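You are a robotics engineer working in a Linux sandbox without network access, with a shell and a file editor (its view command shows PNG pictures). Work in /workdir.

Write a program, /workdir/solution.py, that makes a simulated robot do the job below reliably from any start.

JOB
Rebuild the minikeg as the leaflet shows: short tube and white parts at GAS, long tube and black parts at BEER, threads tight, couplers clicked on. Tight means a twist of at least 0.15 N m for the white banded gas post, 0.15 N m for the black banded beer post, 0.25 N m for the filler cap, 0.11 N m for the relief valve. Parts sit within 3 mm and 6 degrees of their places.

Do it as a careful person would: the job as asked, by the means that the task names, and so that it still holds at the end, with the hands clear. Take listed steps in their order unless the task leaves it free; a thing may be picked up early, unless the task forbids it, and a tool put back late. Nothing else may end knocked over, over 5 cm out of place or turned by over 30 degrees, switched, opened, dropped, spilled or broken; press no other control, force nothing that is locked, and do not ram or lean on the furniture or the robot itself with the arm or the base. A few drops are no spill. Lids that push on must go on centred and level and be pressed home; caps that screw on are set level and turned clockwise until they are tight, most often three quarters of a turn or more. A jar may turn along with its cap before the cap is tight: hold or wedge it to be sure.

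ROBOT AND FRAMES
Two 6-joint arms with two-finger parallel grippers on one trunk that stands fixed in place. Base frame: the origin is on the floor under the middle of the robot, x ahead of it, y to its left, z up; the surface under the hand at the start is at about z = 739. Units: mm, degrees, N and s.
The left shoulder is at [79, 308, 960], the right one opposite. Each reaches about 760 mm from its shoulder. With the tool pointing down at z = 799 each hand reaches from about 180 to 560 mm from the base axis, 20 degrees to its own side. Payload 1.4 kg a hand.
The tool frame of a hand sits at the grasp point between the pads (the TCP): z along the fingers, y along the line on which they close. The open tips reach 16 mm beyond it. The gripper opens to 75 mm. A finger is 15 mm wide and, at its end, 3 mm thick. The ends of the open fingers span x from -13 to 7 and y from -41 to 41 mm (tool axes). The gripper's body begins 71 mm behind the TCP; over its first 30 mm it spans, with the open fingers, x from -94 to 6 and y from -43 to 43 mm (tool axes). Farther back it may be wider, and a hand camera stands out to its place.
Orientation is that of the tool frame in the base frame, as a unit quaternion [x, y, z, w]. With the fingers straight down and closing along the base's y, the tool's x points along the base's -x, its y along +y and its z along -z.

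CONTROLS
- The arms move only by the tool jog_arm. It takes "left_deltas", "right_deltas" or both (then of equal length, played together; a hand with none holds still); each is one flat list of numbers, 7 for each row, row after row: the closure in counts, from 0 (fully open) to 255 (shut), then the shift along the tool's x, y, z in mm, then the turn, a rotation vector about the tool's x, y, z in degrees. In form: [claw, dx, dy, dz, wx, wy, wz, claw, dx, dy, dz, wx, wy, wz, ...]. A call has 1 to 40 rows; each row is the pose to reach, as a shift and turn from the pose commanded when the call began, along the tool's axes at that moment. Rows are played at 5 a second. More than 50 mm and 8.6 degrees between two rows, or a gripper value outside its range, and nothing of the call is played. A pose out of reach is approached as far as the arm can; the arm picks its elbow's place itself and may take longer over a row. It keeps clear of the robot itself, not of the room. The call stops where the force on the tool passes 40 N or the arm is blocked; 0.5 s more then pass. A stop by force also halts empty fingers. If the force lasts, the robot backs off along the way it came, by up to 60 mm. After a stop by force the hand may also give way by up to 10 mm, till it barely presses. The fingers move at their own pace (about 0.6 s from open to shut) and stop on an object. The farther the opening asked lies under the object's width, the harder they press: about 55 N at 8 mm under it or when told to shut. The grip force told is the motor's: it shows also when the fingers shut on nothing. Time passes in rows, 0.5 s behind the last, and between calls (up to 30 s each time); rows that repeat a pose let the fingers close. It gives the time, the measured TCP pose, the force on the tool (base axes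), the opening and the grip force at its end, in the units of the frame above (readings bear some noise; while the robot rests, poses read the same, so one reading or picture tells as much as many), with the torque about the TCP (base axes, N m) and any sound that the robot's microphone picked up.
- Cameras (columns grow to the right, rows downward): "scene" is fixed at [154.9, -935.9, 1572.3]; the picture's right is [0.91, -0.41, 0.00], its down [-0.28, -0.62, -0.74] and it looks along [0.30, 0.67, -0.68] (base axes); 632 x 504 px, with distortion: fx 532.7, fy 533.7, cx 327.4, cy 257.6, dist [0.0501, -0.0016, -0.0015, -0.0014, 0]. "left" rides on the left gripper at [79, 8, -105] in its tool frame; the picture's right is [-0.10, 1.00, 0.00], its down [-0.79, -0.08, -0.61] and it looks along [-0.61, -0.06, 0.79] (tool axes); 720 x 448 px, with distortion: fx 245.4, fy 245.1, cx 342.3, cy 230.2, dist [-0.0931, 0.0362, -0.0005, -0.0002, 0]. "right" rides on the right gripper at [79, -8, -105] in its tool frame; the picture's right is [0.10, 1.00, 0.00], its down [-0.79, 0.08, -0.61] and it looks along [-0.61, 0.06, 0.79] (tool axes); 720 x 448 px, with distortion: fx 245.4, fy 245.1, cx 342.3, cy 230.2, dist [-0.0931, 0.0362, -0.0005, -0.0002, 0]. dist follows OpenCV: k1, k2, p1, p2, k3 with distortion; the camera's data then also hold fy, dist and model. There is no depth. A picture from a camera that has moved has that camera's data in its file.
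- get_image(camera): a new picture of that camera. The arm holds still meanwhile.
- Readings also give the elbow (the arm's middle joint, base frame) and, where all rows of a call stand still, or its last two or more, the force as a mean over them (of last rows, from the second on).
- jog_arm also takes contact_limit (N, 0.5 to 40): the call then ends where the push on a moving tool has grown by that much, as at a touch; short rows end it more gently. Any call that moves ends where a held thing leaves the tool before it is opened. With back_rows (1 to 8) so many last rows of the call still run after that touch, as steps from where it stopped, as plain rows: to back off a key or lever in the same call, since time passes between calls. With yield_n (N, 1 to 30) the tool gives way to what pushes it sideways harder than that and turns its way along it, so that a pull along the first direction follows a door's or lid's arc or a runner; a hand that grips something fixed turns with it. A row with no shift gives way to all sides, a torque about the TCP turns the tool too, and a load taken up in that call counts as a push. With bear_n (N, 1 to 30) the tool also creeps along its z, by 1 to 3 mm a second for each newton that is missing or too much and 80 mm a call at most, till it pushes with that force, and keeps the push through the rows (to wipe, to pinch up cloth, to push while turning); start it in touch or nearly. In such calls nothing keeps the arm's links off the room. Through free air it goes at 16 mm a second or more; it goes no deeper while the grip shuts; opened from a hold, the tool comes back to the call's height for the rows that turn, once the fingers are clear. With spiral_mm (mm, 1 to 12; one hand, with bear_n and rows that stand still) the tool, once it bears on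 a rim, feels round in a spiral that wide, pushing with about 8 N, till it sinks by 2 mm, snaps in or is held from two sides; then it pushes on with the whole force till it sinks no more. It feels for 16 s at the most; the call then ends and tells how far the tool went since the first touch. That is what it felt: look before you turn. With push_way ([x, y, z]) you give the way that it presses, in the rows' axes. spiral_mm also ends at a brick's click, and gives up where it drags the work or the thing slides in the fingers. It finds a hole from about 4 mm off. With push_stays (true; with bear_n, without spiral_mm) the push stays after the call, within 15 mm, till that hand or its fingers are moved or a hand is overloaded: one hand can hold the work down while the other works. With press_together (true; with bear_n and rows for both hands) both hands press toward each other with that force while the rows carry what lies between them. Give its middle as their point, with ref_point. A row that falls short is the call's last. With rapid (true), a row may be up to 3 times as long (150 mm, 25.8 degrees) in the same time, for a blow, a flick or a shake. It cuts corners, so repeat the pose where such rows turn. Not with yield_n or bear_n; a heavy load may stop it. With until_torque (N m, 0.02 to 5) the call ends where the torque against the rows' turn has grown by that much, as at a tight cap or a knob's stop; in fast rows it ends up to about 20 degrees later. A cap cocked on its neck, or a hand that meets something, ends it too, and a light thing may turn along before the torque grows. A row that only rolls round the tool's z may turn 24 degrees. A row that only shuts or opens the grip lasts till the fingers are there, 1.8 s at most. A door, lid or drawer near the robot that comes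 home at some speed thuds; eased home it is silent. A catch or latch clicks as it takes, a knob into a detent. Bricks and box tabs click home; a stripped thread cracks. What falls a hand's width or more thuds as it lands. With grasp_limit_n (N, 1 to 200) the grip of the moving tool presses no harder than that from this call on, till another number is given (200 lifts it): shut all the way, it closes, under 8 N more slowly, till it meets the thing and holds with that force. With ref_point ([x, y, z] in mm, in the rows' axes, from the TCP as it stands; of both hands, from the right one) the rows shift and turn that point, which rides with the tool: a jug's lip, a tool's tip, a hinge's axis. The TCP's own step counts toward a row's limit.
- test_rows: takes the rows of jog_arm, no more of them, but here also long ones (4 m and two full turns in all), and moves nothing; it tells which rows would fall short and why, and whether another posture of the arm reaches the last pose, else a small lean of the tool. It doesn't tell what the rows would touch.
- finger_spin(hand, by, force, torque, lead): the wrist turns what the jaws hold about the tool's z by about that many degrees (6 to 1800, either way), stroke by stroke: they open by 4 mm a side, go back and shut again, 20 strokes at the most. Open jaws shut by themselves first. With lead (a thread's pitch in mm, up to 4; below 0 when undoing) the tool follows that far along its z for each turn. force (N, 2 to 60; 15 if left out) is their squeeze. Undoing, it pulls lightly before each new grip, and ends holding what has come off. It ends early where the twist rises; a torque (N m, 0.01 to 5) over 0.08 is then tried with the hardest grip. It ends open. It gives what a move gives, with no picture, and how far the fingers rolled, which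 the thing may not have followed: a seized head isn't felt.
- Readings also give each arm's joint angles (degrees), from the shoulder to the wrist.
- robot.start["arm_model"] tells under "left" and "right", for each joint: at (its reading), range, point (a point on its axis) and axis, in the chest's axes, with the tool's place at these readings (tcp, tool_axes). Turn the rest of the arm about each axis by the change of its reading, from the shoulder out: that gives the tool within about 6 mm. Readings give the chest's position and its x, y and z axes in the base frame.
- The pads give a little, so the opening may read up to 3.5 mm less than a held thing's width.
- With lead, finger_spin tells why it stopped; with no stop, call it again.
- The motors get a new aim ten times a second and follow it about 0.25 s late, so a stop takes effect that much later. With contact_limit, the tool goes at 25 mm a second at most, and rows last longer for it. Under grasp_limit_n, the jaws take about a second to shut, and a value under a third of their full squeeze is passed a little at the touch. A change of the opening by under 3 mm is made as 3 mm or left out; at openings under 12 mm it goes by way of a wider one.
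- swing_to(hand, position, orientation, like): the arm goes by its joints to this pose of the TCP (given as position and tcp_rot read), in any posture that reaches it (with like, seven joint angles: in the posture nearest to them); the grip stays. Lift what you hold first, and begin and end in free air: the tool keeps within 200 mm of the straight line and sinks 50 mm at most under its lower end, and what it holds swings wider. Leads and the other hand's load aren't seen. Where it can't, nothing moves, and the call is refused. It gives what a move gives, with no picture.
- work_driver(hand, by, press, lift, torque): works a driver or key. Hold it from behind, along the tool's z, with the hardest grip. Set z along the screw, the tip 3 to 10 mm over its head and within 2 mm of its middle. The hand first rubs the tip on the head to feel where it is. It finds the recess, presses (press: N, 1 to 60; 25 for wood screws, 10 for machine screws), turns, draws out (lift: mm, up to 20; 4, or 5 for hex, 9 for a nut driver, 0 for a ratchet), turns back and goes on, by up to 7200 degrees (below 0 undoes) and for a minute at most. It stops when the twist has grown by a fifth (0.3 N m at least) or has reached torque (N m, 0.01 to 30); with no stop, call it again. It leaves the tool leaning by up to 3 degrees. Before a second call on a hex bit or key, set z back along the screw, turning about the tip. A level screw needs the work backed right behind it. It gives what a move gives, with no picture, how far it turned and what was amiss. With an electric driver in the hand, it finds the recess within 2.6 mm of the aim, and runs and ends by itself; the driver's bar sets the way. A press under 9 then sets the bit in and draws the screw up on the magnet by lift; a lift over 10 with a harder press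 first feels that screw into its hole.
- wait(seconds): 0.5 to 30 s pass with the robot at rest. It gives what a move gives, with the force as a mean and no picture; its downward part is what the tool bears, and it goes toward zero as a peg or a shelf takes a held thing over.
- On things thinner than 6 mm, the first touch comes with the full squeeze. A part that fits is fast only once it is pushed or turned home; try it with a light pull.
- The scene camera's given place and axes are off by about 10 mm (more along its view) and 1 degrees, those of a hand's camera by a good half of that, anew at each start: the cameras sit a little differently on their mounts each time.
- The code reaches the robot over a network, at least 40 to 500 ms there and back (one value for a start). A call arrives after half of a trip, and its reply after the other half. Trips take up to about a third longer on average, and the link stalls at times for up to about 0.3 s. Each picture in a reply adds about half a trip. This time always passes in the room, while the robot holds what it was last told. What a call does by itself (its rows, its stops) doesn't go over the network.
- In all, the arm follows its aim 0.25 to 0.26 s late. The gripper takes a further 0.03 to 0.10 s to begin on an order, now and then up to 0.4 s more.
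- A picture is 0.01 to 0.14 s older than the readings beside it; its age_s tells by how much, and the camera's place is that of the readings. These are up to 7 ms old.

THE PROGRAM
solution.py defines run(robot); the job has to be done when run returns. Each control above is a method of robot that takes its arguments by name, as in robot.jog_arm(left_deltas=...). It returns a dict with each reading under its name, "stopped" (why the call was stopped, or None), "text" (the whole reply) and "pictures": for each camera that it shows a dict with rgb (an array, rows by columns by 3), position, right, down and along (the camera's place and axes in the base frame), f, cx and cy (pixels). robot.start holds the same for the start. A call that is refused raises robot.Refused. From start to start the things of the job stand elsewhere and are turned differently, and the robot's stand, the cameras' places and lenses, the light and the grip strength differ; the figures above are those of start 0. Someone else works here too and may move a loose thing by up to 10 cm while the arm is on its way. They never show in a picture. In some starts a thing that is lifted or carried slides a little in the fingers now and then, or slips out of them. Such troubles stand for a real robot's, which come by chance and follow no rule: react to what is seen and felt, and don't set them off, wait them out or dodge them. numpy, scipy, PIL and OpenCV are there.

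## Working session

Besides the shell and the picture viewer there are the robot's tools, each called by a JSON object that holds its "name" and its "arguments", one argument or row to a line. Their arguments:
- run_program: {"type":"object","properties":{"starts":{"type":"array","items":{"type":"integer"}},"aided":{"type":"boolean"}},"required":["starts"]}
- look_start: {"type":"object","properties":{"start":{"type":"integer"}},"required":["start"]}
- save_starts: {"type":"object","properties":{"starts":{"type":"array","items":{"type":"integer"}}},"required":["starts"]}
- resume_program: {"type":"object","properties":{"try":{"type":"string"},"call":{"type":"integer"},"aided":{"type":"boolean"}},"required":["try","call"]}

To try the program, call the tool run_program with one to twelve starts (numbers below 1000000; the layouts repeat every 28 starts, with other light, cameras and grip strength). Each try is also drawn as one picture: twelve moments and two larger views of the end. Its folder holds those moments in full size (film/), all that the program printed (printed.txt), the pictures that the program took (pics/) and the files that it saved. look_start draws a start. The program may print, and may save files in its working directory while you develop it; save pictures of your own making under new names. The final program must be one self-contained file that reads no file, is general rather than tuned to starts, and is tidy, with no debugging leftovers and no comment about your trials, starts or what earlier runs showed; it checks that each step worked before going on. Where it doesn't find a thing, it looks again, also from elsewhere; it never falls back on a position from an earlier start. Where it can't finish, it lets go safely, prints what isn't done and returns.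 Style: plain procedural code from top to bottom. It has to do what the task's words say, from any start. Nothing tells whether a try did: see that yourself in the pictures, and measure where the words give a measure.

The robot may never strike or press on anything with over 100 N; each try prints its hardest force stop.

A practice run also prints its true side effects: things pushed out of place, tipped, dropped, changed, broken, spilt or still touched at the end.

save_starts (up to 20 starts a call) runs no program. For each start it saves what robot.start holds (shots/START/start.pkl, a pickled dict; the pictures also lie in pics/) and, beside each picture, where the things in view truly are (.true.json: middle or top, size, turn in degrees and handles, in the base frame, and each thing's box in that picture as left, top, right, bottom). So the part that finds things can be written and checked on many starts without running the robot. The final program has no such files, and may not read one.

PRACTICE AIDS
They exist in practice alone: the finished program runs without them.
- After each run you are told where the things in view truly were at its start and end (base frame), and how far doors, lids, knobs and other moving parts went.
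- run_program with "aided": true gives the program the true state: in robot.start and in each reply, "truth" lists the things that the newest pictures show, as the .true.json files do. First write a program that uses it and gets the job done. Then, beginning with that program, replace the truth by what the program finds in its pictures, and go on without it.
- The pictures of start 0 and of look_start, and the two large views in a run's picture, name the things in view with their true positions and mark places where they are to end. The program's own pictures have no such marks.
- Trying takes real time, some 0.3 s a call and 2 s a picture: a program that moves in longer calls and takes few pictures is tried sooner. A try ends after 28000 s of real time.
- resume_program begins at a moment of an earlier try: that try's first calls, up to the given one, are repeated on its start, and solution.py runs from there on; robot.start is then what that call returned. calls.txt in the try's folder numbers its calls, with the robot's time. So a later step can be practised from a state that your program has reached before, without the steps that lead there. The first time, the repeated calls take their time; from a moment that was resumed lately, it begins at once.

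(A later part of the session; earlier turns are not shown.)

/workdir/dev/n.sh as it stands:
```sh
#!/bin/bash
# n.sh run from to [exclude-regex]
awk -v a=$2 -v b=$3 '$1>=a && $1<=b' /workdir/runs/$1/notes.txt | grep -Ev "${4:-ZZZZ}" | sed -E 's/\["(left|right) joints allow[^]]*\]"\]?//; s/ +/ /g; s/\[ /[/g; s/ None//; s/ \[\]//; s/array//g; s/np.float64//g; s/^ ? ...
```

{"name": "run_program", "arguments": {
  "starts": [66,209,211,212,213,214,215,216],
  "aided": true
}}

```text
start 66: the program ran to its end; ended at 1910 s after 871 calls; force stops 0; side effects: none; picture: runs/052_start66/film.png
truly, at the start (base frame, mm): minikeg middle [530.0, -9.0, 824.0], turned 162.0 degrees; short gas tube middle [679.0, 139.0, 774.0], turned -124.0 degrees; poppet valve middle [509.0, 137.0, 761.0], turned -98.0 degrees; long beer tube middle [561.0, 272.0, 819.0], turned -96.0 degrees; poppet valve middle [275.0, 68.0, 761.0], turned -22.0 degrees; sealing ring middle [300.0, -255.0, 752.0], turned -26.0 degrees; white banded gas post middle [361.0, 193.0, 760.0], turned 0.0 degrees; gas coupler middle [465.0, -240.0, 761.0], turned -20.0 degrees; black banded beer post middle [269.0, 8.0, 760.0], turned 115.0 degrees; beer coupler middle [557.0, -295.0, 761.0], turned -164.0 degrees; filler cap middle [365.0, -58.0, 762.0], turned 117.0 degrees; relief valve middle [426.0, 253.0, 758.0], turned -124.0 degrees; parts block middle [471.0, 241.0, 757.0], turned -96.0 degrees; tube rack middle [557.0, 241.0, 766.0], turned -96.0 degrees
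truly, at the end (base frame, mm): minikeg middle [531.0, -10.0, 824.0], turned 161.0 degrees; sealing ring middle [519.0, -44.0, 882.0], turned -70.0 degrees; white banded gas post middle [585.0, 1.0, 899.0], turned 150.0 degrees; gas coupler middle [585.0, 1.0, 932.0], turned -159.0 degrees; black banded beer post middle [494.0, 32.0, 899.0], turned 88.0 degrees; beer coupler middle [494.0, 32.0, 933.0], turned 148.0 degrees; filler cap middle [519.0, -44.0, 900.0], turned 107.0 degrees; relief valve middle [519.0, -44.0, 921.0], turned 136.0 degrees; parts block middle [471.0, 241.0, 757.0], turned -96.0 degrees
Setback: the valve slipped out
The keg is rebuilt.
cpu 369 real 2699 calls 871 MB 400

start 209: the program ran to its end; ended at 1795 s after 836 calls; force stops 0; side effects: none; picture: runs/052_start209/film.png
truly, at the start (base frame, mm): minikeg middle [477.0, -109.0, 820.0], turned -85.0 degrees; short gas tube middle [736.0, 50.0, 770.0], turned -79.0 degrees; poppet valve middle [314.0, 46.0, 757.0], turned -120.0 degrees; long beer tube middle [583.0, 99.0, 815.0], turned -92.0 degrees; sealing ring middle [563.0, -247.0, 748.0], turned 179.0 degrees; white banded gas post middle [390.0, 180.0, 756.0], turned 172.0 degrees; gas coupler middle [650.0, -388.0, 757.0], turned -15.0 degrees; black banded beer post middle [303.0, -77.0, 756.0], turned -64.0 degrees; beer coupler middle [496.0, -491.0, 757.0], turned -176.0 degrees; filler cap middle [670.0, -520.0, 758.0], turned 81.0 degrees; relief valve middle [395.0, 27.0, 754.0], turned 143.0 degrees; parts block middle [479.0, 119.0, 753.0], turned -82.0 degrees
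truly, at the end (base frame, mm): minikeg middle [477.0, -109.0, 820.0], turned -86.0 degrees; sealing ring middle [512.0, -105.0, 878.0], turned -173.0 degrees; white banded gas post middle [445.0, -63.0, 895.0], turned 162.0 degrees; gas coupler middle [445.0, -63.0, 928.0], turned 117.0 degrees; black banded beer post middle [453.0, -159.0, 895.0], turned -83.0 degrees; beer coupler middle [453.0, -159.0, 928.0], turned -95.0 degrees; filler cap middle [513.0, -106.0, 896.0], turned 136.0 degrees; relief valve middle [513.0, -106.0, 917.0], turned -168.0 degrees
Setback: the gas post isn't where it was
The keg is rebuilt.
cpu 298 real 2434 calls 836 MB 377

start 211: the program ran to its end; ended at 1700 s after 889 calls; force stops 0; side effects: none; picture: runs/052_start211/film.png
truly, at the start (base frame, mm): minikeg middle [468.0, -76.0, 806.0], turned -103.0 degrees; short gas tube middle [608.0, 52.0, 756.0], turned -9.0 degrees; poppet valve middle [362.0, 173.0, 744.0], turned -97.0 degrees; long beer tube middle [658.0, 172.0, 801.0], turned -108.0 degrees; poppet valve middle [437.0, 71.0, 744.0], turned 124.0 degrees; sealing ring middle [526.0, -412.0, 734.0], turned -71.0 degrees; white banded gas post middle [321.0, 243.0, 743.0], turned -86.0 degrees; gas coupler middle [421.0, -245.0, 744.0], turned -149.0 degrees; black banded beer post middle [556.0, 153.0, 743.0], turned -4.0 degrees; beer coupler middle [429.0, -316.0, 744.0], turned 17.0 degrees; filler cap middle [456.0, -504.0, 744.0], turned 1.0 degrees; relief valve middle [489.0, 139.0, 741.0], turned 130.0 degrees; parts block middle [468.0, 205.0, 739.0], turned -109.0 degrees
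truly, at the end (base frame, mm): minikeg middle [468.0, -76.0, 806.0], turned -104.0 degrees; sealing ring middle [503.0, -84.0, 864.0], turned -8.0 degrees; white banded gas post middle [452.0, -23.0, 881.0], turned 121.0 degrees; gas coupler middle [452.0, -23.0, 915.0], turned 147.0 degrees; black banded beer post middle [430.0, -116.0, 881.0], turned -97.0 degrees; beer coupler middle [430.0, -116.0, 915.0], turned -94.0 degrees; filler cap middle [503.0, -84.0, 882.0], turned 46.0 degrees; relief valve middle [503.0, -84.0, 903.0], turned -45.0 degrees; parts block middle [466.0, 210.0, 739.0], turned -110.0 degrees
Setback: the gas post isn't where it was
Setback: the beer post slipped out
The keg is rebuilt.
cpu 370 real 2475 calls 889 MB 405

start 212: the program ran to its end; ended at 1425 s after 788 calls; force stops 0; side effects: none; picture: runs/052_start212/film.png
truly, at the start (base frame, mm): minikeg middle [422.0, -173.0, 819.0], turned -7.0 degrees; short gas tube middle [595.0, 60.0, 769.0], turned 136.0 degrees; poppet valve middle [661.0, 30.0, 756.0], turned 109.0 degrees; long beer tube middle [601.0, 209.0, 814.0], turned -73.0 degrees; poppet valve middle [564.0, -2.0, 756.0], turned 139.0 degrees; sealing ring middle [562.0, -347.0, 747.0], turned 138.0 degrees; white banded gas post middle [389.0, 148.0, 756.0], turned -179.0 degrees; gas coupler middle [368.0, -341.0, 757.0], turned 129.0 degrees; black banded beer post middle [406.0, 48.0, 756.0], turned 155.0 degrees; beer coupler middle [478.0, -436.0, 757.0], turned -121.0 degrees; filler cap middle [401.0, -531.0, 757.0], turned 65.0 degrees; relief valve middle [373.0, 210.0, 753.0], turned -77.0 degrees; parts block middle [489.0, 112.0, 752.0], turned -94.0 degrees
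truly, at the end (base frame, mm): minikeg middle [422.0, -173.0, 819.0], turned -8.0 degrees; sealing ring middle [427.0, -138.0, 877.0], turned 153.0 degrees; white banded gas post middle [371.0, -194.0, 894.0], turned -95.0 degrees; gas coupler middle [371.0, -194.0, 928.0], turned -101.0 degrees; black banded beer post middle [466.0, -207.0, 894.0], turned -120.0 degrees; beer coupler middle [466.0, -207.0, 928.0], turned -99.0 degrees; filler cap middle [427.0, -138.0, 895.0], turned 118.0 degrees; relief valve middle [427.0, -138.0, 916.0], turned 43.0 degrees
Setback: the fingers don't get to the beer poppet
The keg is rebuilt.
cpu 260 real 2239 calls 788 MB 370

start 213: the program ran to its end; ended at 1712 s after 828 calls; force stops 0; side effects: none; picture: runs/052_start213/film.png
truly, at the start (base frame, mm): minikeg middle [465.0, 16.0, 807.0], turned -74.0 degrees; short gas tube middle [609.0, 22.0, 757.0], turned -99.0 degrees; poppet valve middle [313.0, 258.0, 744.0], turned 17.0 degrees; long beer tube middle [572.0, 246.0, 802.0], turned -77.0 degrees; poppet valve middle [304.0, 68.0, 744.0], turned 74.0 degrees; sealing ring middle [292.0, -134.0, 735.0], turned -29.0 degrees; white banded gas post middle [557.0, 370.0, 743.0], turned -84.0 degrees; gas coupler middle [542.0, -248.0, 744.0], turned -25.0 degrees; black banded beer post middle [350.0, 151.0, 743.0], turned -69.0 degrees; beer coupler middle [635.0, -308.0, 744.0], turned 104.0 degrees; filler cap middle [480.0, -468.0, 745.0], turned 51.0 degrees; relief valve middle [507.0, -118.0, 741.0], turned 162.0 degrees; parts block middle [427.0, 207.0, 740.0], turned -86.0 degrees; tube rack middle [579.0, 215.0, 749.0], turned -77.0 degrees
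truly, at the end (base frame, mm): minikeg middle [467.0, 17.0, 807.0], turned -73.0 degrees; sealing ring middle [501.0, 28.0, 865.0], turned 15.0 degrees; white banded gas post middle [426.0, 55.0, 882.0], turned -71.0 degrees; gas coupler middle [426.0, 55.0, 915.0], turned 91.0 degrees; black banded beer post middle [454.0, -37.0, 882.0], turned -113.0 degrees; beer coupler middle [454.0, -37.0, 915.0], turned 151.0 degrees; filler cap middle [501.0, 27.0, 883.0], turned 102.0 degrees; relief valve middle [501.0, 27.0, 904.0], turned -19.0 degrees; parts block middle [427.0, 207.0, 740.0], turned -86.0 degrees
The keg is rebuilt.
cpu 224 real 2428 calls 828 MB 397

start 214: the program ran to its end; ended at 1295 s after 543 calls; force stops 0; side effects: none; picture: runs/052_start214/film.png
truly, at the start (base frame, mm): minikeg middle [380.0, -159.0, 822.0], turned 56.0 degrees; short gas tube middle [495.0, -11.0, 772.0], turned 94.0 degrees; poppet valve middle [528.0, 205.0, 760.0], turned -162.0 degrees; long beer tube middle [682.0, 85.0, 817.0], turned -74.0 degrees; poppet valve middle [544.0, -183.0, 760.0], turned -29.0 degrees; sealing ring middle [578.0, -333.0, 750.0], turned 122.0 degrees; white banded gas post middle [623.0, -148.0, 759.0], turned 140.0 degrees; gas coupler middle [472.0, -317.0, 760.0], turned -179.0 degrees; black banded beer post middle [295.0, 70.0, 759.0], turned 49.0 degrees; beer coupler middle [472.0, -426.0, 760.0], turned -123.0 degrees; filler cap middle [382.0, -413.0, 760.0], turned 9.0 degrees; relief valve middle [342.0, 6.0, 756.0], turned 2.0 degrees; parts block middle [454.0, 93.0, 755.0], turned -92.0 degrees
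truly, at the end (base frame, mm): minikeg middle [380.0, -159.0, 822.0], turned 56.0 degrees; long beer tube middle [430.0, -136.0, 827.0], turned -114.0 degrees; poppet valve middle [430.0, -135.0, 899.0], turned -22.0 degrees; sealing ring middle [578.0, -333.0, 750.0], turned 122.0 degrees; white banded gas post middle [376.0, -215.0, 897.0], turned -45.0 degrees; gas coupler middle [472.0, -317.0, 760.0], turned -179.0 degrees; black banded beer post middle [523.0, -56.0, 758.0], turned 34.0 degrees; beer coupler middle [472.0, -426.0, 760.0], turned -123.0 degrees; filler cap middle [382.0, -413.0, 760.0], turned 9.0 degrees; relief valve middle [342.0, 6.0, 756.0], turned 2.0 degrees
Setback: the gas post slipped out
Setback: the left arm finds no place to look from
Setback: the left arm finds no place to look from
Setback: the left arm finds no place to look from
Setback: the left arm finds no place to look from
Setback: the left arm finds no place to look from
Setback: the left arm finds no place to look from
Giving up: the left arm finds no place to look from
Not done: beer post, ring, cap, valve, gas coupler, beer coupler
cpu 301 real 1794 calls 543 MB 354

start 215: the program ran to its end; ended at 1553 s after 828 calls; force stops 0; side effects: none; picture: runs/052_start215/film.png
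truly, at the start (base frame, mm): minikeg middle [391.0, 47.0, 816.0], turned 20.0 degrees; short gas tube middle [549.0, 281.0, 766.0], turned 129.0 degrees; poppet valve middle [343.0, 352.0, 753.0], turned -144.0 degrees; long beer tube middle [668.0, 326.0, 811.0], turned -117.0 degrees; poppet valve middle [429.0, 405.0, 753.0], turned 174.0 degrees; sealing ring middle [547.0, -137.0, 744.0], turned 32.0 degrees; white banded gas post middle [552.0, 69.0, 753.0], turned 146.0 degrees; gas coupler middle [584.0, -225.0, 754.0], turned -142.0 degrees; black banded beer post middle [597.0, 131.0, 753.0], turned 0.0 degrees; beer coupler middle [487.0, -312.0, 754.0], turned 83.0 degrees; filler cap middle [407.0, -123.0, 754.0], turned 6.0 degrees; relief valve middle [598.0, -8.0, 750.0], turned 10.0 degrees; parts block middle [484.0, 266.0, 749.0], turned -90.0 degrees
truly, at the end (base frame, mm): minikeg middle [394.0, 49.0, 816.0], turned 18.0 degrees; sealing ring middle [383.0, 83.0, 874.0], turned 78.0 degrees; white banded gas post middle [357.0, 8.0, 891.0], turned -129.0 degrees; gas coupler middle [357.0, 8.0, 925.0], turned -64.0 degrees; black banded beer post middle [448.0, 37.0, 891.0], turned -56.0 degrees; beer coupler middle [448.0, 37.0, 925.0], turned -70.0 degrees; filler cap middle [383.0, 83.0, 892.0], turned -39.0 degrees; relief valve middle [383.0, 83.0, 913.0], turned -166.0 degrees; parts block middle [484.0, 266.0, 749.0], turned -90.0 degrees
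The keg is rebuilt.
cpu 309 real 2456 calls 828 MB 409

start 216: the program ran to its end; ended at 2146 s after 944 calls; force stops 0; side effects: none; picture: runs/052_start216/film.png
truly, at the start (base frame, mm): minikeg middle [329.0, -132.0, 810.0], turned -93.0 degrees; short gas tube middle [549.0, -3.0, 760.0], turned -18.0 degrees; poppet valve middle [541.0, 40.0, 747.0], turned -147.0 degrees; long beer tube middle [472.0, 200.0, 805.0], turned -113.0 degrees; poppet valve middle [361.0, 293.0, 747.0], turned -39.0 degrees; sealing ring middle [535.0, -88.0, 738.0], turned -38.0 degrees; white banded gas post middle [285.0, 168.0, 746.0], turned 145.0 degrees; gas coupler middle [499.0, -212.0, 747.0], turned -108.0 degrees; black banded beer post middle [291.0, 99.0, 746.0], turned -131.0 degrees; beer coupler middle [324.0, -307.0, 747.0], turned 97.0 degrees; filler cap middle [248.0, -306.0, 748.0], turned 100.0 degrees; relief valve middle [375.0, 29.0, 744.0], turned 44.0 degrees; parts block middle [364.0, 181.0, 743.0], turned -94.0 degrees; tube rack middle [460.0, 171.0, 752.0], turned -113.0 degrees
truly, at the end (base frame, mm): minikeg middle [329.0, -132.0, 810.0], turned -93.0 degrees; sealing ring middle [365.0, -134.0, 868.0], turned 7.0 degrees; white banded gas post middle [304.0, -82.0, 885.0], turned -35.0 degrees; gas coupler middle [304.0, -82.0, 918.0], turned 155.0 degrees; black banded beer post middle [299.0, -178.0, 885.0], turned 70.0 degrees; beer coupler middle [299.0, -178.0, 919.0], turned -96.0 degrees; filler cap middle [365.0, -134.0, 886.0], turned -102.0 degrees; relief valve middle [365.0, -134.0, 907.0], turned -24.0 degrees; parts block middle [364.0, 181.0, 743.0], turned -94.0 degrees; tube rack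 middle [460.0, 171.0, 752.0], turned -113.0 degrees
Setback: the gas post doesn't get tight
Setback: the valve isn't where it was
The keg is rebuilt.
cpu 478 real 3349 calls 944 MB 430
```

```bash
cd /workdir; cat > dev/t.sh <<'E'
#!/bin/bash
# t.sh run pattern before after [exclude]
n=$(grep TROUBLE /workdir/runs/$1/notes.txt | grep -m1 "$2" | awk '{print $1}'); echo "== $1 $n"
/workdir/dev/n.sh $1 $((n-$3)) $((n+$4)) "${5:-anchor|held fit|TRUTH|box}" | sed 's/np.int64//g' | cut -c1-${W:-110}
E
chmod +x dev/t.sh; dev/t.sh 052_start214 "no place" 40 0 | uniq -w 12 | tail -22; dev/t.sh 052_start216 tight 22 25 ; dev/t.sh 052_start212 "get to" 14 16
```

```text
== 052_start214 410
373 test 5 [-0.1, 0.15, 0.48] [3.3, -1.3, 2.4] 3.01
373 turned 1712.83 23.90 [3.3, -1.3, 2.4] [-0.1, 0.15, 0.48] True
378 inspect gas post 62/-0.2 62/-0.2
378 versus gas post end [-48.26 -28.33 -0.19] tilt 1/0 err [-0.2 -0.63 -0.69]
378 CHECKPOINT gas post
378 PLAN beer post ('left', ([64]), (13.1)) ('left', ([-69., 5., -3., 1., -0., -0.]), (6.1))
382 pick fit beer post 59.36 [-0.65 -1.59 -0.3 0. 0.66 -0.74]
385 pick fit beer post 58.84 [-0.69 0.06 -0.51 0. -0.19 0.32]
388 pick miss 0.93
389 at grasp [0.14 0.55 -0.88 -0.9 0.2 0.28] width 24.50
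395 PLAN beer post ('right', ([-42, 0]), (6.1)) ('right', ([-42, 0]), (6.1))
399 pick fit beer post 74.96 [2.73 -5.79 -1.35 0. 9.95 -1.04]
402 pick fit beer post 82.98 [-0.99 -2.01 -0.22 0. -0.21 0.5 ]
405 pick miss 0.72
406 at grasp [-0.8 0.31 -0.29 -0.27 -0.09 0.12] width 23.90
410 TROUBLE the left arm finds no place to look from
== 052_start216 420
398 test 5 [-0.05, 0.05, 0.09] [4.0, 1.4, 1.0] 1.11
399 test 10 [0.08, -0.08, 0.09] [2.8, 1.0, 0.1] 0.52
400 test 15 [0.09, -0.24, 0.07] [2.5, 1.3, 0.7] 0.93
401 test 20 [0.21, -0.21, 0.11] [1.6, 0.9, 0.7] 1.10
402 test 25 [0.18, -0.1, 0.09] [2.4, 0.9, 0.5] 0.92
403 test 30 [0.14, -0.13, 0.06] [2.0, 0.9, -1.7] 0.83
405 turned 2930.96 24.40 [-0.3, -0.4, 0.1] [-0.15, 0.13, 0.12] False
410 test 5 [-0.19, 0.11, 0.09] [2.2, 1.1, 0.2] 0.62
411 test 10 [-0.08, 0.02, 0.12] [1.7, 1.3, 0.0] 1.11
412 test 15 [0.03, 0.08, 0.22] [3.5, 1.9, 0.8] 1.35
413 test 20 [-0.14, 0.29, 0.21] [3.2, 2.6, 0.9] 1.70
414 test 25 [0.0, 0.14, 0.29] [0.6, -0.2, 0.4] 1.75
415 test 30 [0.12, 0.08, 0.32] [3.2, 2.6, 1.5] 2.42
416 turned 2984.36 23.90 [0.3, 0.6, 0.5] [-0.05, -0.03, -0.1] True
420 TROUBLE the gas post doesn't get tight
435 RELOCATE [-0.11 0.31 -0.83 0.03 0.17 -0.13]
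435 stroke right 15 10.00
441 turned 1.20 24.40 [-1.4, 0.6, -0.5] [0.0, 0.0, -0.24] True
== 052_start212 182
171 pick fit beer poppet 35.96 [2.58 -2.1 -0.53 0.02 0.03 0. ]
174 pick fit beer poppet 36.85 [0.37 -2.48 0.09 0.06 -0.12 -0. ]
181 pick miss 6.13
182 TROUBLE the fingers don't get to the beer poppet
185 PLAN beer poppet ('left', ([50]), (9.1)) ('left', ([50]), (9.1))
188 pick fit beer poppet 37.65 [2.07 -6.02 -0.01 0.15 0.01 0. ]
191 pick fit beer poppet 31.45 [0.24 -0.11 -0.14 0.01 -0.03 -0. ]
195 pick miss 0.91
196 at grasp [-1.85 0.57 -0.19 -0.62 -0.02 0.05] width 9.70
```

```bash
cd /workdir; for s in 216 214; do grep -E "turned|TRUTH gas post|stroke|versus gas post" runs/052_start$s/notes.txt | awk '$1<450' | sed -E 's/ +/ /g; s/\[ /[/g; s/\["(left|right) j.*//' | cut -d' ' -f2,4-| cut -c1-90 | head -$((s==216?40:22)); done; echo; grep -B1 -h "CHECKPOINT" runs/052*/notes.txt >/dev/null; python3 - <<'E'
import glob,collections
D=collections.defaultdict(list)
for f in sorted(glob.glob('runs/0[45][0-9]_*/notes.txt')):
    if int(f[5:8])<47: continue
    t=None
    for l in open(f):
        w=l.split()
        if len(w)>3 and w[2]=='turned': t=float(w[3])
        if len(w)>3 and w[2]=='CHECKPOINT' and t: D[w[-1]].append(round(t/10)*10); t=None
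for k in D: print(k,sorted(D[k]))
E
```

```text
244 versus gas post end [-49.23 -29.44 49.34] tilt 3/4 err [-0.57 -1.09 -0.19]
253 versus gas post end [-47.32 -28.82 15.08] tilt 1/2 err [-0.39 -0.56 -0.43]
258 versus gas post end [-46.99 -27.6 13.37] tilt 2/2 err [-1.04 -0.72 -0.14]
263 versus gas post end [-48.62 -27.68 11.91] tilt 13/14 err [-0.55 0.21 -0.12]
263 stroke right 15 10.00
270 turned 209.41 24.10 [-3.4, -2.4, 0.2] [0.01, -0.04, 0.05] False []
276 turned 419.06 24.40 [-2.2, -1.5, 0.9] [0.0, -0.03, 0.07] False []
282 turned 628.50 24.50 [-3.8, -3.1, -0.9] [0.02, -0.07, 0.08] False []
288 turned 838.17 24.60 [-2.0, -2.8, -0.4] [-0.03, -0.09, 0.06] False []
294 turned 1047.71 24.60 [-3.1, -2.5, 0.0] [-0.02, -0.05, 0.04] False []
301 turned 1256.96 24.70 [-3.5, -1.6, 1.0] [-0.07, -0.08, 0.08] False []
314 turned 1466.50 24.50 [-2.1, -1.8, -0.4] [0.02, -0.05, 0.06] False []
327 turned 1675.65 24.50 [-1.4, -2.0, 0.4] [-0.02, -0.04, 0.05] False []
340 turned 1884.88 24.40 [-2.7, -2.0, 0.0] [-0.01, -0.09, 0.02] False []
353 turned 2093.97 24.20 [-1.7, -2.5, 0.1] [-0.24, 0.21, 0.08] False []
366 turned 2303.26 24.40 [-1.8, 0.1, 0.6] [-0.08, -0.06, 0.1] False []
379 turned 2512.42 24.20 [-2.1, -1.8, -0.1] [-0.16, 0.17, 0.11] False []
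392 turned 2721.80 24.20 [-1.1, -2.4, -0.3] [-0.14, 0.13, 0.1] False []
405 turned 2930.96 24.40 [-0.3, -0.4, 0.1] [-0.15, 0.13, 0.12] False []
416 turned 2984.36 23.90 [0.3, 0.6, 0.5] [-0.05, -0.03, -0.1] True []
435 stroke right 15 10.00
441 turned 1.20 24.40 [-1.4, 0.6, -0.5] [0.0, 0.0, -0.24] True []
446 turned 3.20 24.40 [1.3, 0.1, 0.4] [-0.08, 0.04, 0.51] True []
280 versus gas post end [-48.46 -26.92 48.92] tilt 1/1 err [-0.13 -0.05 -0.58]
285 versus gas post end [-47.97 -27.86 16.55] tilt 0/0 err [-0.14 -0.37 0.05]
290 versus gas post end [-48.06 -27.56 7.81] tilt 0/0 err [-0.2 -0.07 -0.69]
294 versus gas post end [-48.12 -28.59 7.17] tilt 2/2 err [-0.25 -0.37 -0.35]
294 stroke right 15 10.00
301 turned 209.34 24.10 [-1.3, -1.0, -0.7] [-0.08, -0.04, 0.01] False []
307 turned 419.13 23.90 [-1.4, -1.1, -0.1] [0.02, -0.05, 0.07] False []
313 turned 628.82 23.90 [-2.0, -0.3, 0.8] [-0.02, -0.02, 0.07] False []
318 turned 838.30 23.90 [0.3, -0.5, 0.2] [-0.01, 0.02, 0.07] False []
324 turned 1047.82 23.90 [-2.2, -0.8, 0.2] [-0.08, 0.07, 0.07] False []
331 turned 1257.45 23.90 [-2.9, -1.5, 0.2] [-0.07, -0.06, 0.06] False []
344 turned 1466.84 23.90 [-1.7, -1.5, -1.6] [-0.1, 0.2, 0.08] False []
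356 turned 1676.62 23.90 [-2.8, -1.0, -0.4] [-0.08, 0.06, 0.08] False []
367 turned 1710.46 23.90 [0.0, 0.3, -0.2] [-0.03, -0.01, -0.1] True []
373 turned 1712.83 23.90 [3.3, -1.3, 2.4] [-0.1, 0.15, 0.48] True []
378 versus gas post end [-48.26 -28.33 -0.19] tilt 1/0 err [-0.2 -0.63 -0.69]

post [0, 180, 1070, 1070, 1070, 1070, 1070, 1070, 1070, 1070, 1070, 1070, 1070, 1070, 1070, 1080, 1080, 1080, 1080, 1080, 1080, 1080, 1080, 1080, 1080, 1080, 1080, 1080, 1090, 1090, 1090, 1090, 1090, 1100, 1100, 1190, 1260, 1280, 1280, 1280, 1290, 1290, 1310, 1310, 1310, 1330, 1490, 1490, 1570, 1710, 1760, 2120]
cap [1080, 1080, 1080, 1080, 1080, 1080, 1080, 1080, 1090, 1090, 1090, 1090, 1090, 1090, 1090, 1090, 1090, 1090, 1090, 1090, 1090, 1090, 1090, 1090, 1090]
valve [1070, 1080, 1080, 1080, 1080, 1080, 1080, 1080, 1080, 1080, 1080, 1080, 1090, 1090, 1090, 1090, 1090, 1090, 1090, 1090, 1100, 1100, 1100, 1100, 1100]
```

```bash
cd /workdir && wc -l src/*.py && cat src/80_place.py
```

```text
   154 src/10_geometry.py
   123 src/20_hand.py
   146 src/30_edges.py
   119 src/35_parts.py
   138 src/40_keg.py
   333 src/50_motion.py
   154 src/60_survey.py
   343 src/65_find.py
    72 src/68_close.py
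   368 src/70_pick.py
   303 src/80_place.py
   111 src/90_job.py
  2364 total

# ---------------------------------------------------------------- lining up over the keg

def on_keg(place, height):
    return keg["pose"] @ shift(place + Z * height)


def held_pose(hand):
    return tool(hand) @ arms[hand]["held"]["grip"]


def cylinders_of(kind, T):
    rows = PROFILES[kind]
    return [(T, max(a[1], b[1]), a[0], b[0]) for a, b in zip(rows, rows[1:]) if b[0] > a[0]]


def anchored(view, screens=()):
    """The view with its hand put where the keg in the picture says it is, if the keg shows well there."""
    fit = fit_keg(view, keg["pose"], [1.5, 1.5, 1.5, 0.3, 0.3, 0.5], (6, 2, 1.5), screens)
    if fit["match"] < 0.6:
        fit = max(fit, fit_keg(view, keg["pose"], [3, 3, 3, 0.5, 0.5, 1], (16, 6, 2, 1.5), screens), key=lambda fit: fit["match"])
    note("  anchor", view["name"], fit["match"], fit["points"], to_step(inverse(keg["pose"]) @ fit["pose"]))
    good, step = fit["match"] > 0.5 and fit["points"] > 50, to_step(inverse(keg["pose"]) @ fit["pose"])
    keg["doubted"] |= bool(fit["points"] > 110 and (fit["match"] < 0.42 or norm(step[:2]) > 5 or abs(step[5]) > 2))
    camera = keg["pose"] @ inverse(fit["pose"]) @ view["camera"] if good else view["camera"]
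    return dict(view, anchored=good, camera=camera, tool=camera @ inverse(mount(view["name"])))


def look_with_both(screens):
    views = [anchored(look(hand), screens) for hand in HANDS]
    hulls = [hand_hulls(view["tool"], gap(view["name"]), 0.5) for view in views]
    return [dict(view, hulls=own[:-2] + other) for view, own, other in zip(views, hulls, hulls[::-1])]


def sharpness(view, rows, way):
    """How well the visible ones of these outline rows tell a shift along the way."""
    seen = visible(view, rows[:, :3])
    rows = rows[seen]
    uv = pixels(view, rows[:, :3])
    along, moved = unit(pixels(view, rows[:, :3] + rows[:, 3:6]) - uv), pixels(view, rows[:, :3] + way) - uv
    return 0.01 + np.tanh(np.abs(along[:, 0] * moved[:, 1] - along[:, 1] * moved[:, 0]) / 2).sum() * seen.mean()


def watch(hand, kind, T, depth, postures=()):
    """Takes the hand to where its camera best tells the place of a part over the keg along the direction depth.

    It stays clear of the postures that the other arm is going to take.
    """
    target = apply(T, Z * 8) if T[2, 3] > keg["pose"][2, 3] - 5 else apply(T, Z * length_of(kind))
    outline, marks = part_outline(kind), apply(T, SKINS[kind][np.isin(SKINS[kind][:, 7], list(HUES)), :3])

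    def blur(q):
        view = imagined(hand, q)
        eye = view["camera"][:3, 3]
        rows = outline(apply(inverse(T), eye))
        rows = rows[rows[:, 2] < 50 + target[2] - T[2, 3]]
        coloured = visible(view, marks).mean() if len(marks) else 0
        lid = moved_rows(keg["pose"], keg_outline(apply(inverse(keg["pose"]), eye))[::3])
        flat = max(0.0, 0.35 - unit(eye - target)[2])
        return (1 + 6 * flat) * (1 / sharpness(view, moved_rows(T, rows), depth) / (1 + 2 * coloured) + 0.5 / sharpness(view, lid, depth))
    things = [shape for q in postures if q is not None for shape in arm_shapes(OTHER[hand], q)]
    travel_to_any(hand, sorted(viewpoints(hand, target, (90, 260), 120, (-10, 65), 16, 45, things), key=blur))


def measure_held(hand):
    """Finds with both cameras how the part sits in the hand, where it may have slid or swung; tells whether it was made out."""
    held, T = arms[hand]["held"], tool(hand)
    kind = held["kind"]
    views = look_with_both(cylinders_of(kind, held_pose(hand)))
    seen_tool = views[HANDS.index(hand)]["tool"]
    guess, pivot = seen_tool @ held.get("seen grip", held["grip"]), seen_tool @ shift(held["pad"])
    found, score = likeliest(search_part(views, kind, guess, [2, 0.5, 2, 0.8, 3, 0.8], pivot) for _ in range(3))
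    if score < 4 * SEEN:
        swung = likeliest(search_part(views, kind, guess, [4, 1, 4, 1.5, 12, 1.5], pivot) for _ in range(3))
        found, score = swung if swung[1] > max(score, SEEN) + 2 * SEEN else (found, score)
    note("held fit", score, to_step(inverse(pivot) @ found @ inverse(guess) @ pivot))
    seen = score > SEEN and any(view["anchored"] for view in views)
    if seen:
        held.update({"grip": inverse(T) @ found, "seen grip": inverse(seen_tool) @ found})
    versus(kind, found)
    return seen


def holding_at(hand, goal):
    """The tool pose nearest to the present one that has the held part at the goal."""
    part = held_pose(hand)
    return pose(turn_onto(part[:3, 2], goal[:3, 2]) @ part[:3, :3], goal[:3, 3]) @ inverse(arms[hand]["held"]["grip"])


def line_up(hand, place, wary):
    """Brings the held part's lower end to just over the mouth that it has to enter; tells whether the cameras confirm that.

    When wary, it gives up at any sign that the keg has moved.
    """
    held = arms[hand]["held"]
    top, mouth, led = [HEIGHTS[held["kind"]][key] for key in ("top", "mouth", "led")]
    T = hold_for(hand, on_keg(place, mouth))
    park(OTHER[hand])
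    move_to(hand, shift(Z * (top - mouth + 30)) @ T)
    glide(hand, shift(Z * (top - mouth + 14)) @ T)
    depth = unit(((tool(hand) @ mount(hand))[:3, 3] - held_pose(hand)[:3, 3]) * [1, 1, 0.4])
    set_jaws(OTHER[hand], 75)
    watch(OTHER[hand], held["kind"], held_pose(hand), depth, [joints_for(hand, shift(Z * (led - mouth + up)) @ T, 0) for up in (0, RISE)])
    if not measure_held(hand) or wary and keg["doubted"]:
        return False
    for height in sorted({top, mouth}, reverse=True):
        goal = on_keg(place, height + 3)
        glide(hand, holding_at(hand, goal), 30)
        settle(hand, held["grip"][:3, 3], goal[:3, 3], 0.8)
    if not measure_held(hand):
        return False
    return settle(hand, held["grip"][:3, 3], goal[:3, 3], 0.4) < 2


def lower(hand, place, height, speed=15.0, square=False):
    """Leads the held part down to this height, setting it upright on the way if asked to; gives the miss."""
    goal = on_keg(place, height)
    glide(hand, holding_at(hand, goal) if square else shift(goal[:3, 3] - held_pose(hand)[:3, 3]) @ tool(hand), speed, free=False)
    where(hand, place, "lower %d" % height)
    return norm((held_pose(hand) - goal)[:3, 3])


def feel_round(hand, place, height):
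    """Leads the held part round in a spiral while it bears lightly on the rim."""
    T = holding_at(hand, on_keg(place, height))
    path = [joints_for(hand, shift(rz(1440 * share) @ X * 3 * np.sin(np.pi * share ** 3) ** 0.5) @ T, 0) for share in np.linspace(0, 0.999, 48)]
    follow(hand, [q for q in path if q is not None] or [arms[hand]["q"]], free=False)
    where(hand, place, "felt")


def entered(hand, place):
    seen, end = measure_held(hand), apply(inverse(on_keg(place, 0)), held_pose(hand)[:3, 3])
    return seen and end[2] < HEIGHTS[arms[hand]["held"]["kind"]]["safe"] and norm(end[:2]) < 3.5


def insert(hand, place):
    """Sets the held part into its place and lets go once the cameras show it to have entered."""
    kind = arms[hand]["held"]["kind"]
    heights = HEIGHTS[kind]
    entry = max(heights["led"], heights["mouth"] - 9.5)
    for attempt in range(5):
        relocate_keg()
        if line_up(hand, place, attempt < 1):
            led = heights["mouth"] - descent(kind, holding_at(hand, on_keg(place, heights["mouth"])))
            lower(hand, place, entry)
            inside = entered(hand, place)
            if not inside:
                feel_round(hand, place, entry)
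                inside = entered(hand, place)
            if inside and (held_pose(hand) - on_keg(place, max(led, heights["rest"])))[2, 3] > 2:
                inside = lower(hand, place, led, 30, square="tube" in kind) < 14
            if inside:
                return let_go(hand)
        glide(hand, shift(Z * (on_keg(place, heights["top"] + 20) - held_pose(hand))[2, 3]) @ tool(hand), 30)
    keg["doubted"] = True
    raise Trouble("the %s doesn't go into its place" % kind)


def inspect(kind, place, heights, looks=4):
    """The pose of a part that sits on the keg at about one of these heights, most likely the first, or None if no look shows it there."""
    for attempt in range(looks):
        if attempt:
            relocate_keg()
            park(HANDS[attempt % 2])
            watch(OTHER[HANDS[attempt % 2]], kind, on_keg(place, heights[0]), Z)
        views = [view for view in look_with_both(cylinders_of(kind, on_keg(place, heights[0]))) if view["anchored"]]
        fits = [search_part(views, kind, on_keg(place, height), [0.6, 0.6, 1.5, 2, 2, 0]) for height in heights if views]
        note("inspect", kind, *["%.0f/%.1f" % (f[1], f[0][2, 3] - keg["pose"][2, 3]) for f in fits])
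        found, score = likeliest(fits[:1] + [(T, score - 2 * SEEN) for T, score in fits[1:]])
        if score > 4 * SEEN:
            versus(kind, found)
            return found
    return None


def lid_only(view):
    """The view with all beyond the lid painted in the lid's colour."""
    rim = pixels(view, apply(keg["pose"], circle(KEG_RADIUS)[:, :3]))
    inside = cv2.fillPoly(np.zeros(view["rgb"].shape[:2]), [np.int32(rim)], 1) > 0
    return dict(view, rgb=np.where(inside[..., None], view["rgb"], np.uint8(np.median(view["rgb"][inside], axis=0))))


def search_lid(views, kind):
    """The likeliest pose for a part that has fallen onto the lid, and its score."""
    centre, steps = keg["pose"][:3, 3], np.arange(-KEG_RADIUS, KEG_RADIUS, 2.0)
    moves = np.array([shift(offset) for offset in corners(steps, steps, [0]) if norm(offset) < KEG_RADIUS - 3])
    judged, guesses = [dict(edge_odds(view, centre, KEG_RADIUS + 25), cylinders=[], hulls=[]) for view in views], []
    for tilt in STANCES[kind]:
        for yaw in range(0, 360, 10 if tilt % 180 else 360):
            T = shift(Z * LID_HEIGHT) @ resting(kind, centre, yaw, tilt)
            scores = sum(pose_scores(view, kind, T, moves @ T) for view in judged)
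            free = (k for k in np.argsort(-scores)[:200] if has_room(kind, moves[k] @ T))
            guesses += [(moves[k] @ T, scores[k]) for k in itertools.islice(free, 1)]
    fits = [search_part(views, kind, T, [2, 2, 2, 0, 12, 6], pose(rz(heading(T[:3, 2])), middle_of(kind, T)))
            for T, _ in sorted(guesses, key=lambda guess: -guess[1])[:10]]
    return likeliest(fit for fit in fits if has_room(kind, fit[0]))


def find_on_lid(name):
    """Puts the part on the map if it lies on the keg."""
    views = []
    for hand in HANDS:
        park(OTHER[hand])
        views += [lid_only(anchored(view)) for view in views_from(hand, viewpoints(hand, keg["pose"][:3, 3], (170, 230), 3, (-25, 20)))]
    T, score = search_lid(views, kind_of(name))
    note("LID", name, len(views), score)
    if score > 2 * SEEN * len(views):
        put_down_on_map(name, kind_of(name), T)
        versus(kind_of(name), T)


# ---------------------------------------------------------------- making fast

# Each thread has three turns; for this many degrees it is turned briskly, and slowly from there on.
FREE_TURN = 1040


def widest_stroke(kind, T):
    """The hand and the tool poses for the longest clockwise stroke on a part that stands at T."""
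    best = (-np.inf, None, None)
    for hand, slant in itertools.product(HANDS, (10, 20, 30, 40, 50, 60)):
        things = surroundings(hand, other_arm=False)
        poses = [hold["tool"] for hold in grips_on(kind, T, slant)][::-1]
        joints = [joints_for(hand, place, 7) for place in poses]
        free = [q is not None and joints_for(hand, shift(Z * RISE) @ place) is not None and clearance(hand, q, things, GRIPS[kind][2] + 14) > 3
                for q, place in zip(joints, poses)]
        for usable, run in itertools.groupby(zip(free * 2, poses * 2), key=lambda entry: entry[0]):
            stroke = [place for _, place in run]
            worth = len(stroke) - slant / 5 - 12 / len(stroke)
            if usable and worth > best[0]:
                best = (worth, hand, stroke)
    if best[1] is None:
        raise Trouble("no room to turn the %s" % kind)
    return best[1:]


def reach_for(hand, T, width):
    park(OTHER[hand])
    set_jaws(hand, width + SLACK)
    move_to(hand, shift(Z * RISE) @ T)
    glide(hand, T)


def screw_down(kind, T, twist):
    """Turns the part stroke by stroke till it resists with well over this twist; tells whether it came to that."""
    hand, stroke = widest_stroke(kind, T)
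    height, _, width, _ = GRIPS[kind]
    spot, span = apply(T, Z * height), 15 * (len(stroke) - 1)

    def path(first, last, step):
        return [joints_for(hand, turned_about(spot, -first - (last - first) * share, stroke[0]), 0) for share in eased(abs(last - first) / step)]
    note("stroke", hand, len(stroke), angle(stroke[0][:3, 2], -Z))
    reach_for(hand, stroke[0], width)
    turned, resisted, tight = 0.0, False, False
    for _ in range(8 + 1500 // max(span, 15)):
        settle(hand, apply(inverse(stroke[0]), spot), spot, 1.0, 2)
        set_jaws(hand, 0, grasp_limit_n=200)
        if abs(gap(hand) - width) > 4:
            raise Trouble("the fingers miss the %s" % kind)
        done = 0
        while (resisted or turned > FREE_TURN + 30) and done < 30 and not tight:
            reply = follow(hand, path(done, done + 5, 12), free=False)
            done, tight = done + 5, reply[hand + "_torque"][2] > 1.4 * twist + 0.11
            note("  test", done, reply[hand + "_torque"], reply[hand + "_force"], arms[hand]["aim"][5] - arms[hand]["q"][5], sounds(reply))
        if not tight:
            free = np.clip(FREE_TURN - turned, done, span)
            rows = path(done, free, 8) * bool(free > done) + path(free, span, 3) * bool(free < span)
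            reply = follow(hand, rows, free=False, until_torque=twist + 0.05)
            resisted = bool(reply["stopped"])
        done = (heading(stroke[0][:3, 1]) - heading(tool(hand)[:3, 1]) + 20) % 360 - 20
        turned += done
        note("turned", turned, gap(hand), reply[hand + "_force"], reply[hand + "_torque"], resisted, sounds(reply))
        set_jaws(hand, width + SLACK)
        peek(hand, kind)
        if tight:
            break
        follow(hand, path(done, 0, 20), rapid=True)
    glide(hand, shift(Z * RISE) @ tool(hand))
    return tight


def press_home(kind, T, by_spout):
    """Grips the coupler by its body or its spout and presses ever harder till it snaps on; tells whether it did."""
    hand, stroke = widest_stroke(kind, T)
    place = shift(Z * 24 * by_spout) @ stroke[len(stroke) // 2]
    reach_for(hand, place, GRIPS[kind][2])
    settle(hand, np.zeros(3), place[:3, 3], 0.8, 4)
    set_jaws(hand, 0, grasp_limit_n=200)
    start, (_, points, axes) = tool(hand), chain(hand, true_joints(hand, arms[hand]["q"], errors[hand]))
    lead_per_newton = np.cross(axes, T[:3, 3] - points) @ -Z / 1000 / STIFFNESS
    aims, snapped = [arms[hand]["aim"]], False
    for push in range(4, 44, 4):
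        aims.append(np.clip(aims[0] + push * lead_per_newton, JOINT_MIN + 1, JOINT_MAX - 1))
        reply = send(hand, aims[-1:] * 2)
        snapped = "snap" in str(reply.get("heard"))
        note("  press", push, tool(hand)[:3, 3] - start[:3, 3], reply[hand + "_force"], sounds(reply))
        if snapped or reply["stopped"] or reply[hand + "_force"][2] > 33 or norm((tool(hand) - start)[:3, 3]) > 12:
            break
    if not reply["stopped"]:
        send(hand, aims[::-1] + aims[:1])
    set_jaws(hand, GRIPS[kind][2] + SLACK)
    glide(hand, shift(Z * RISE) @ tool(hand))
    return snapped
```

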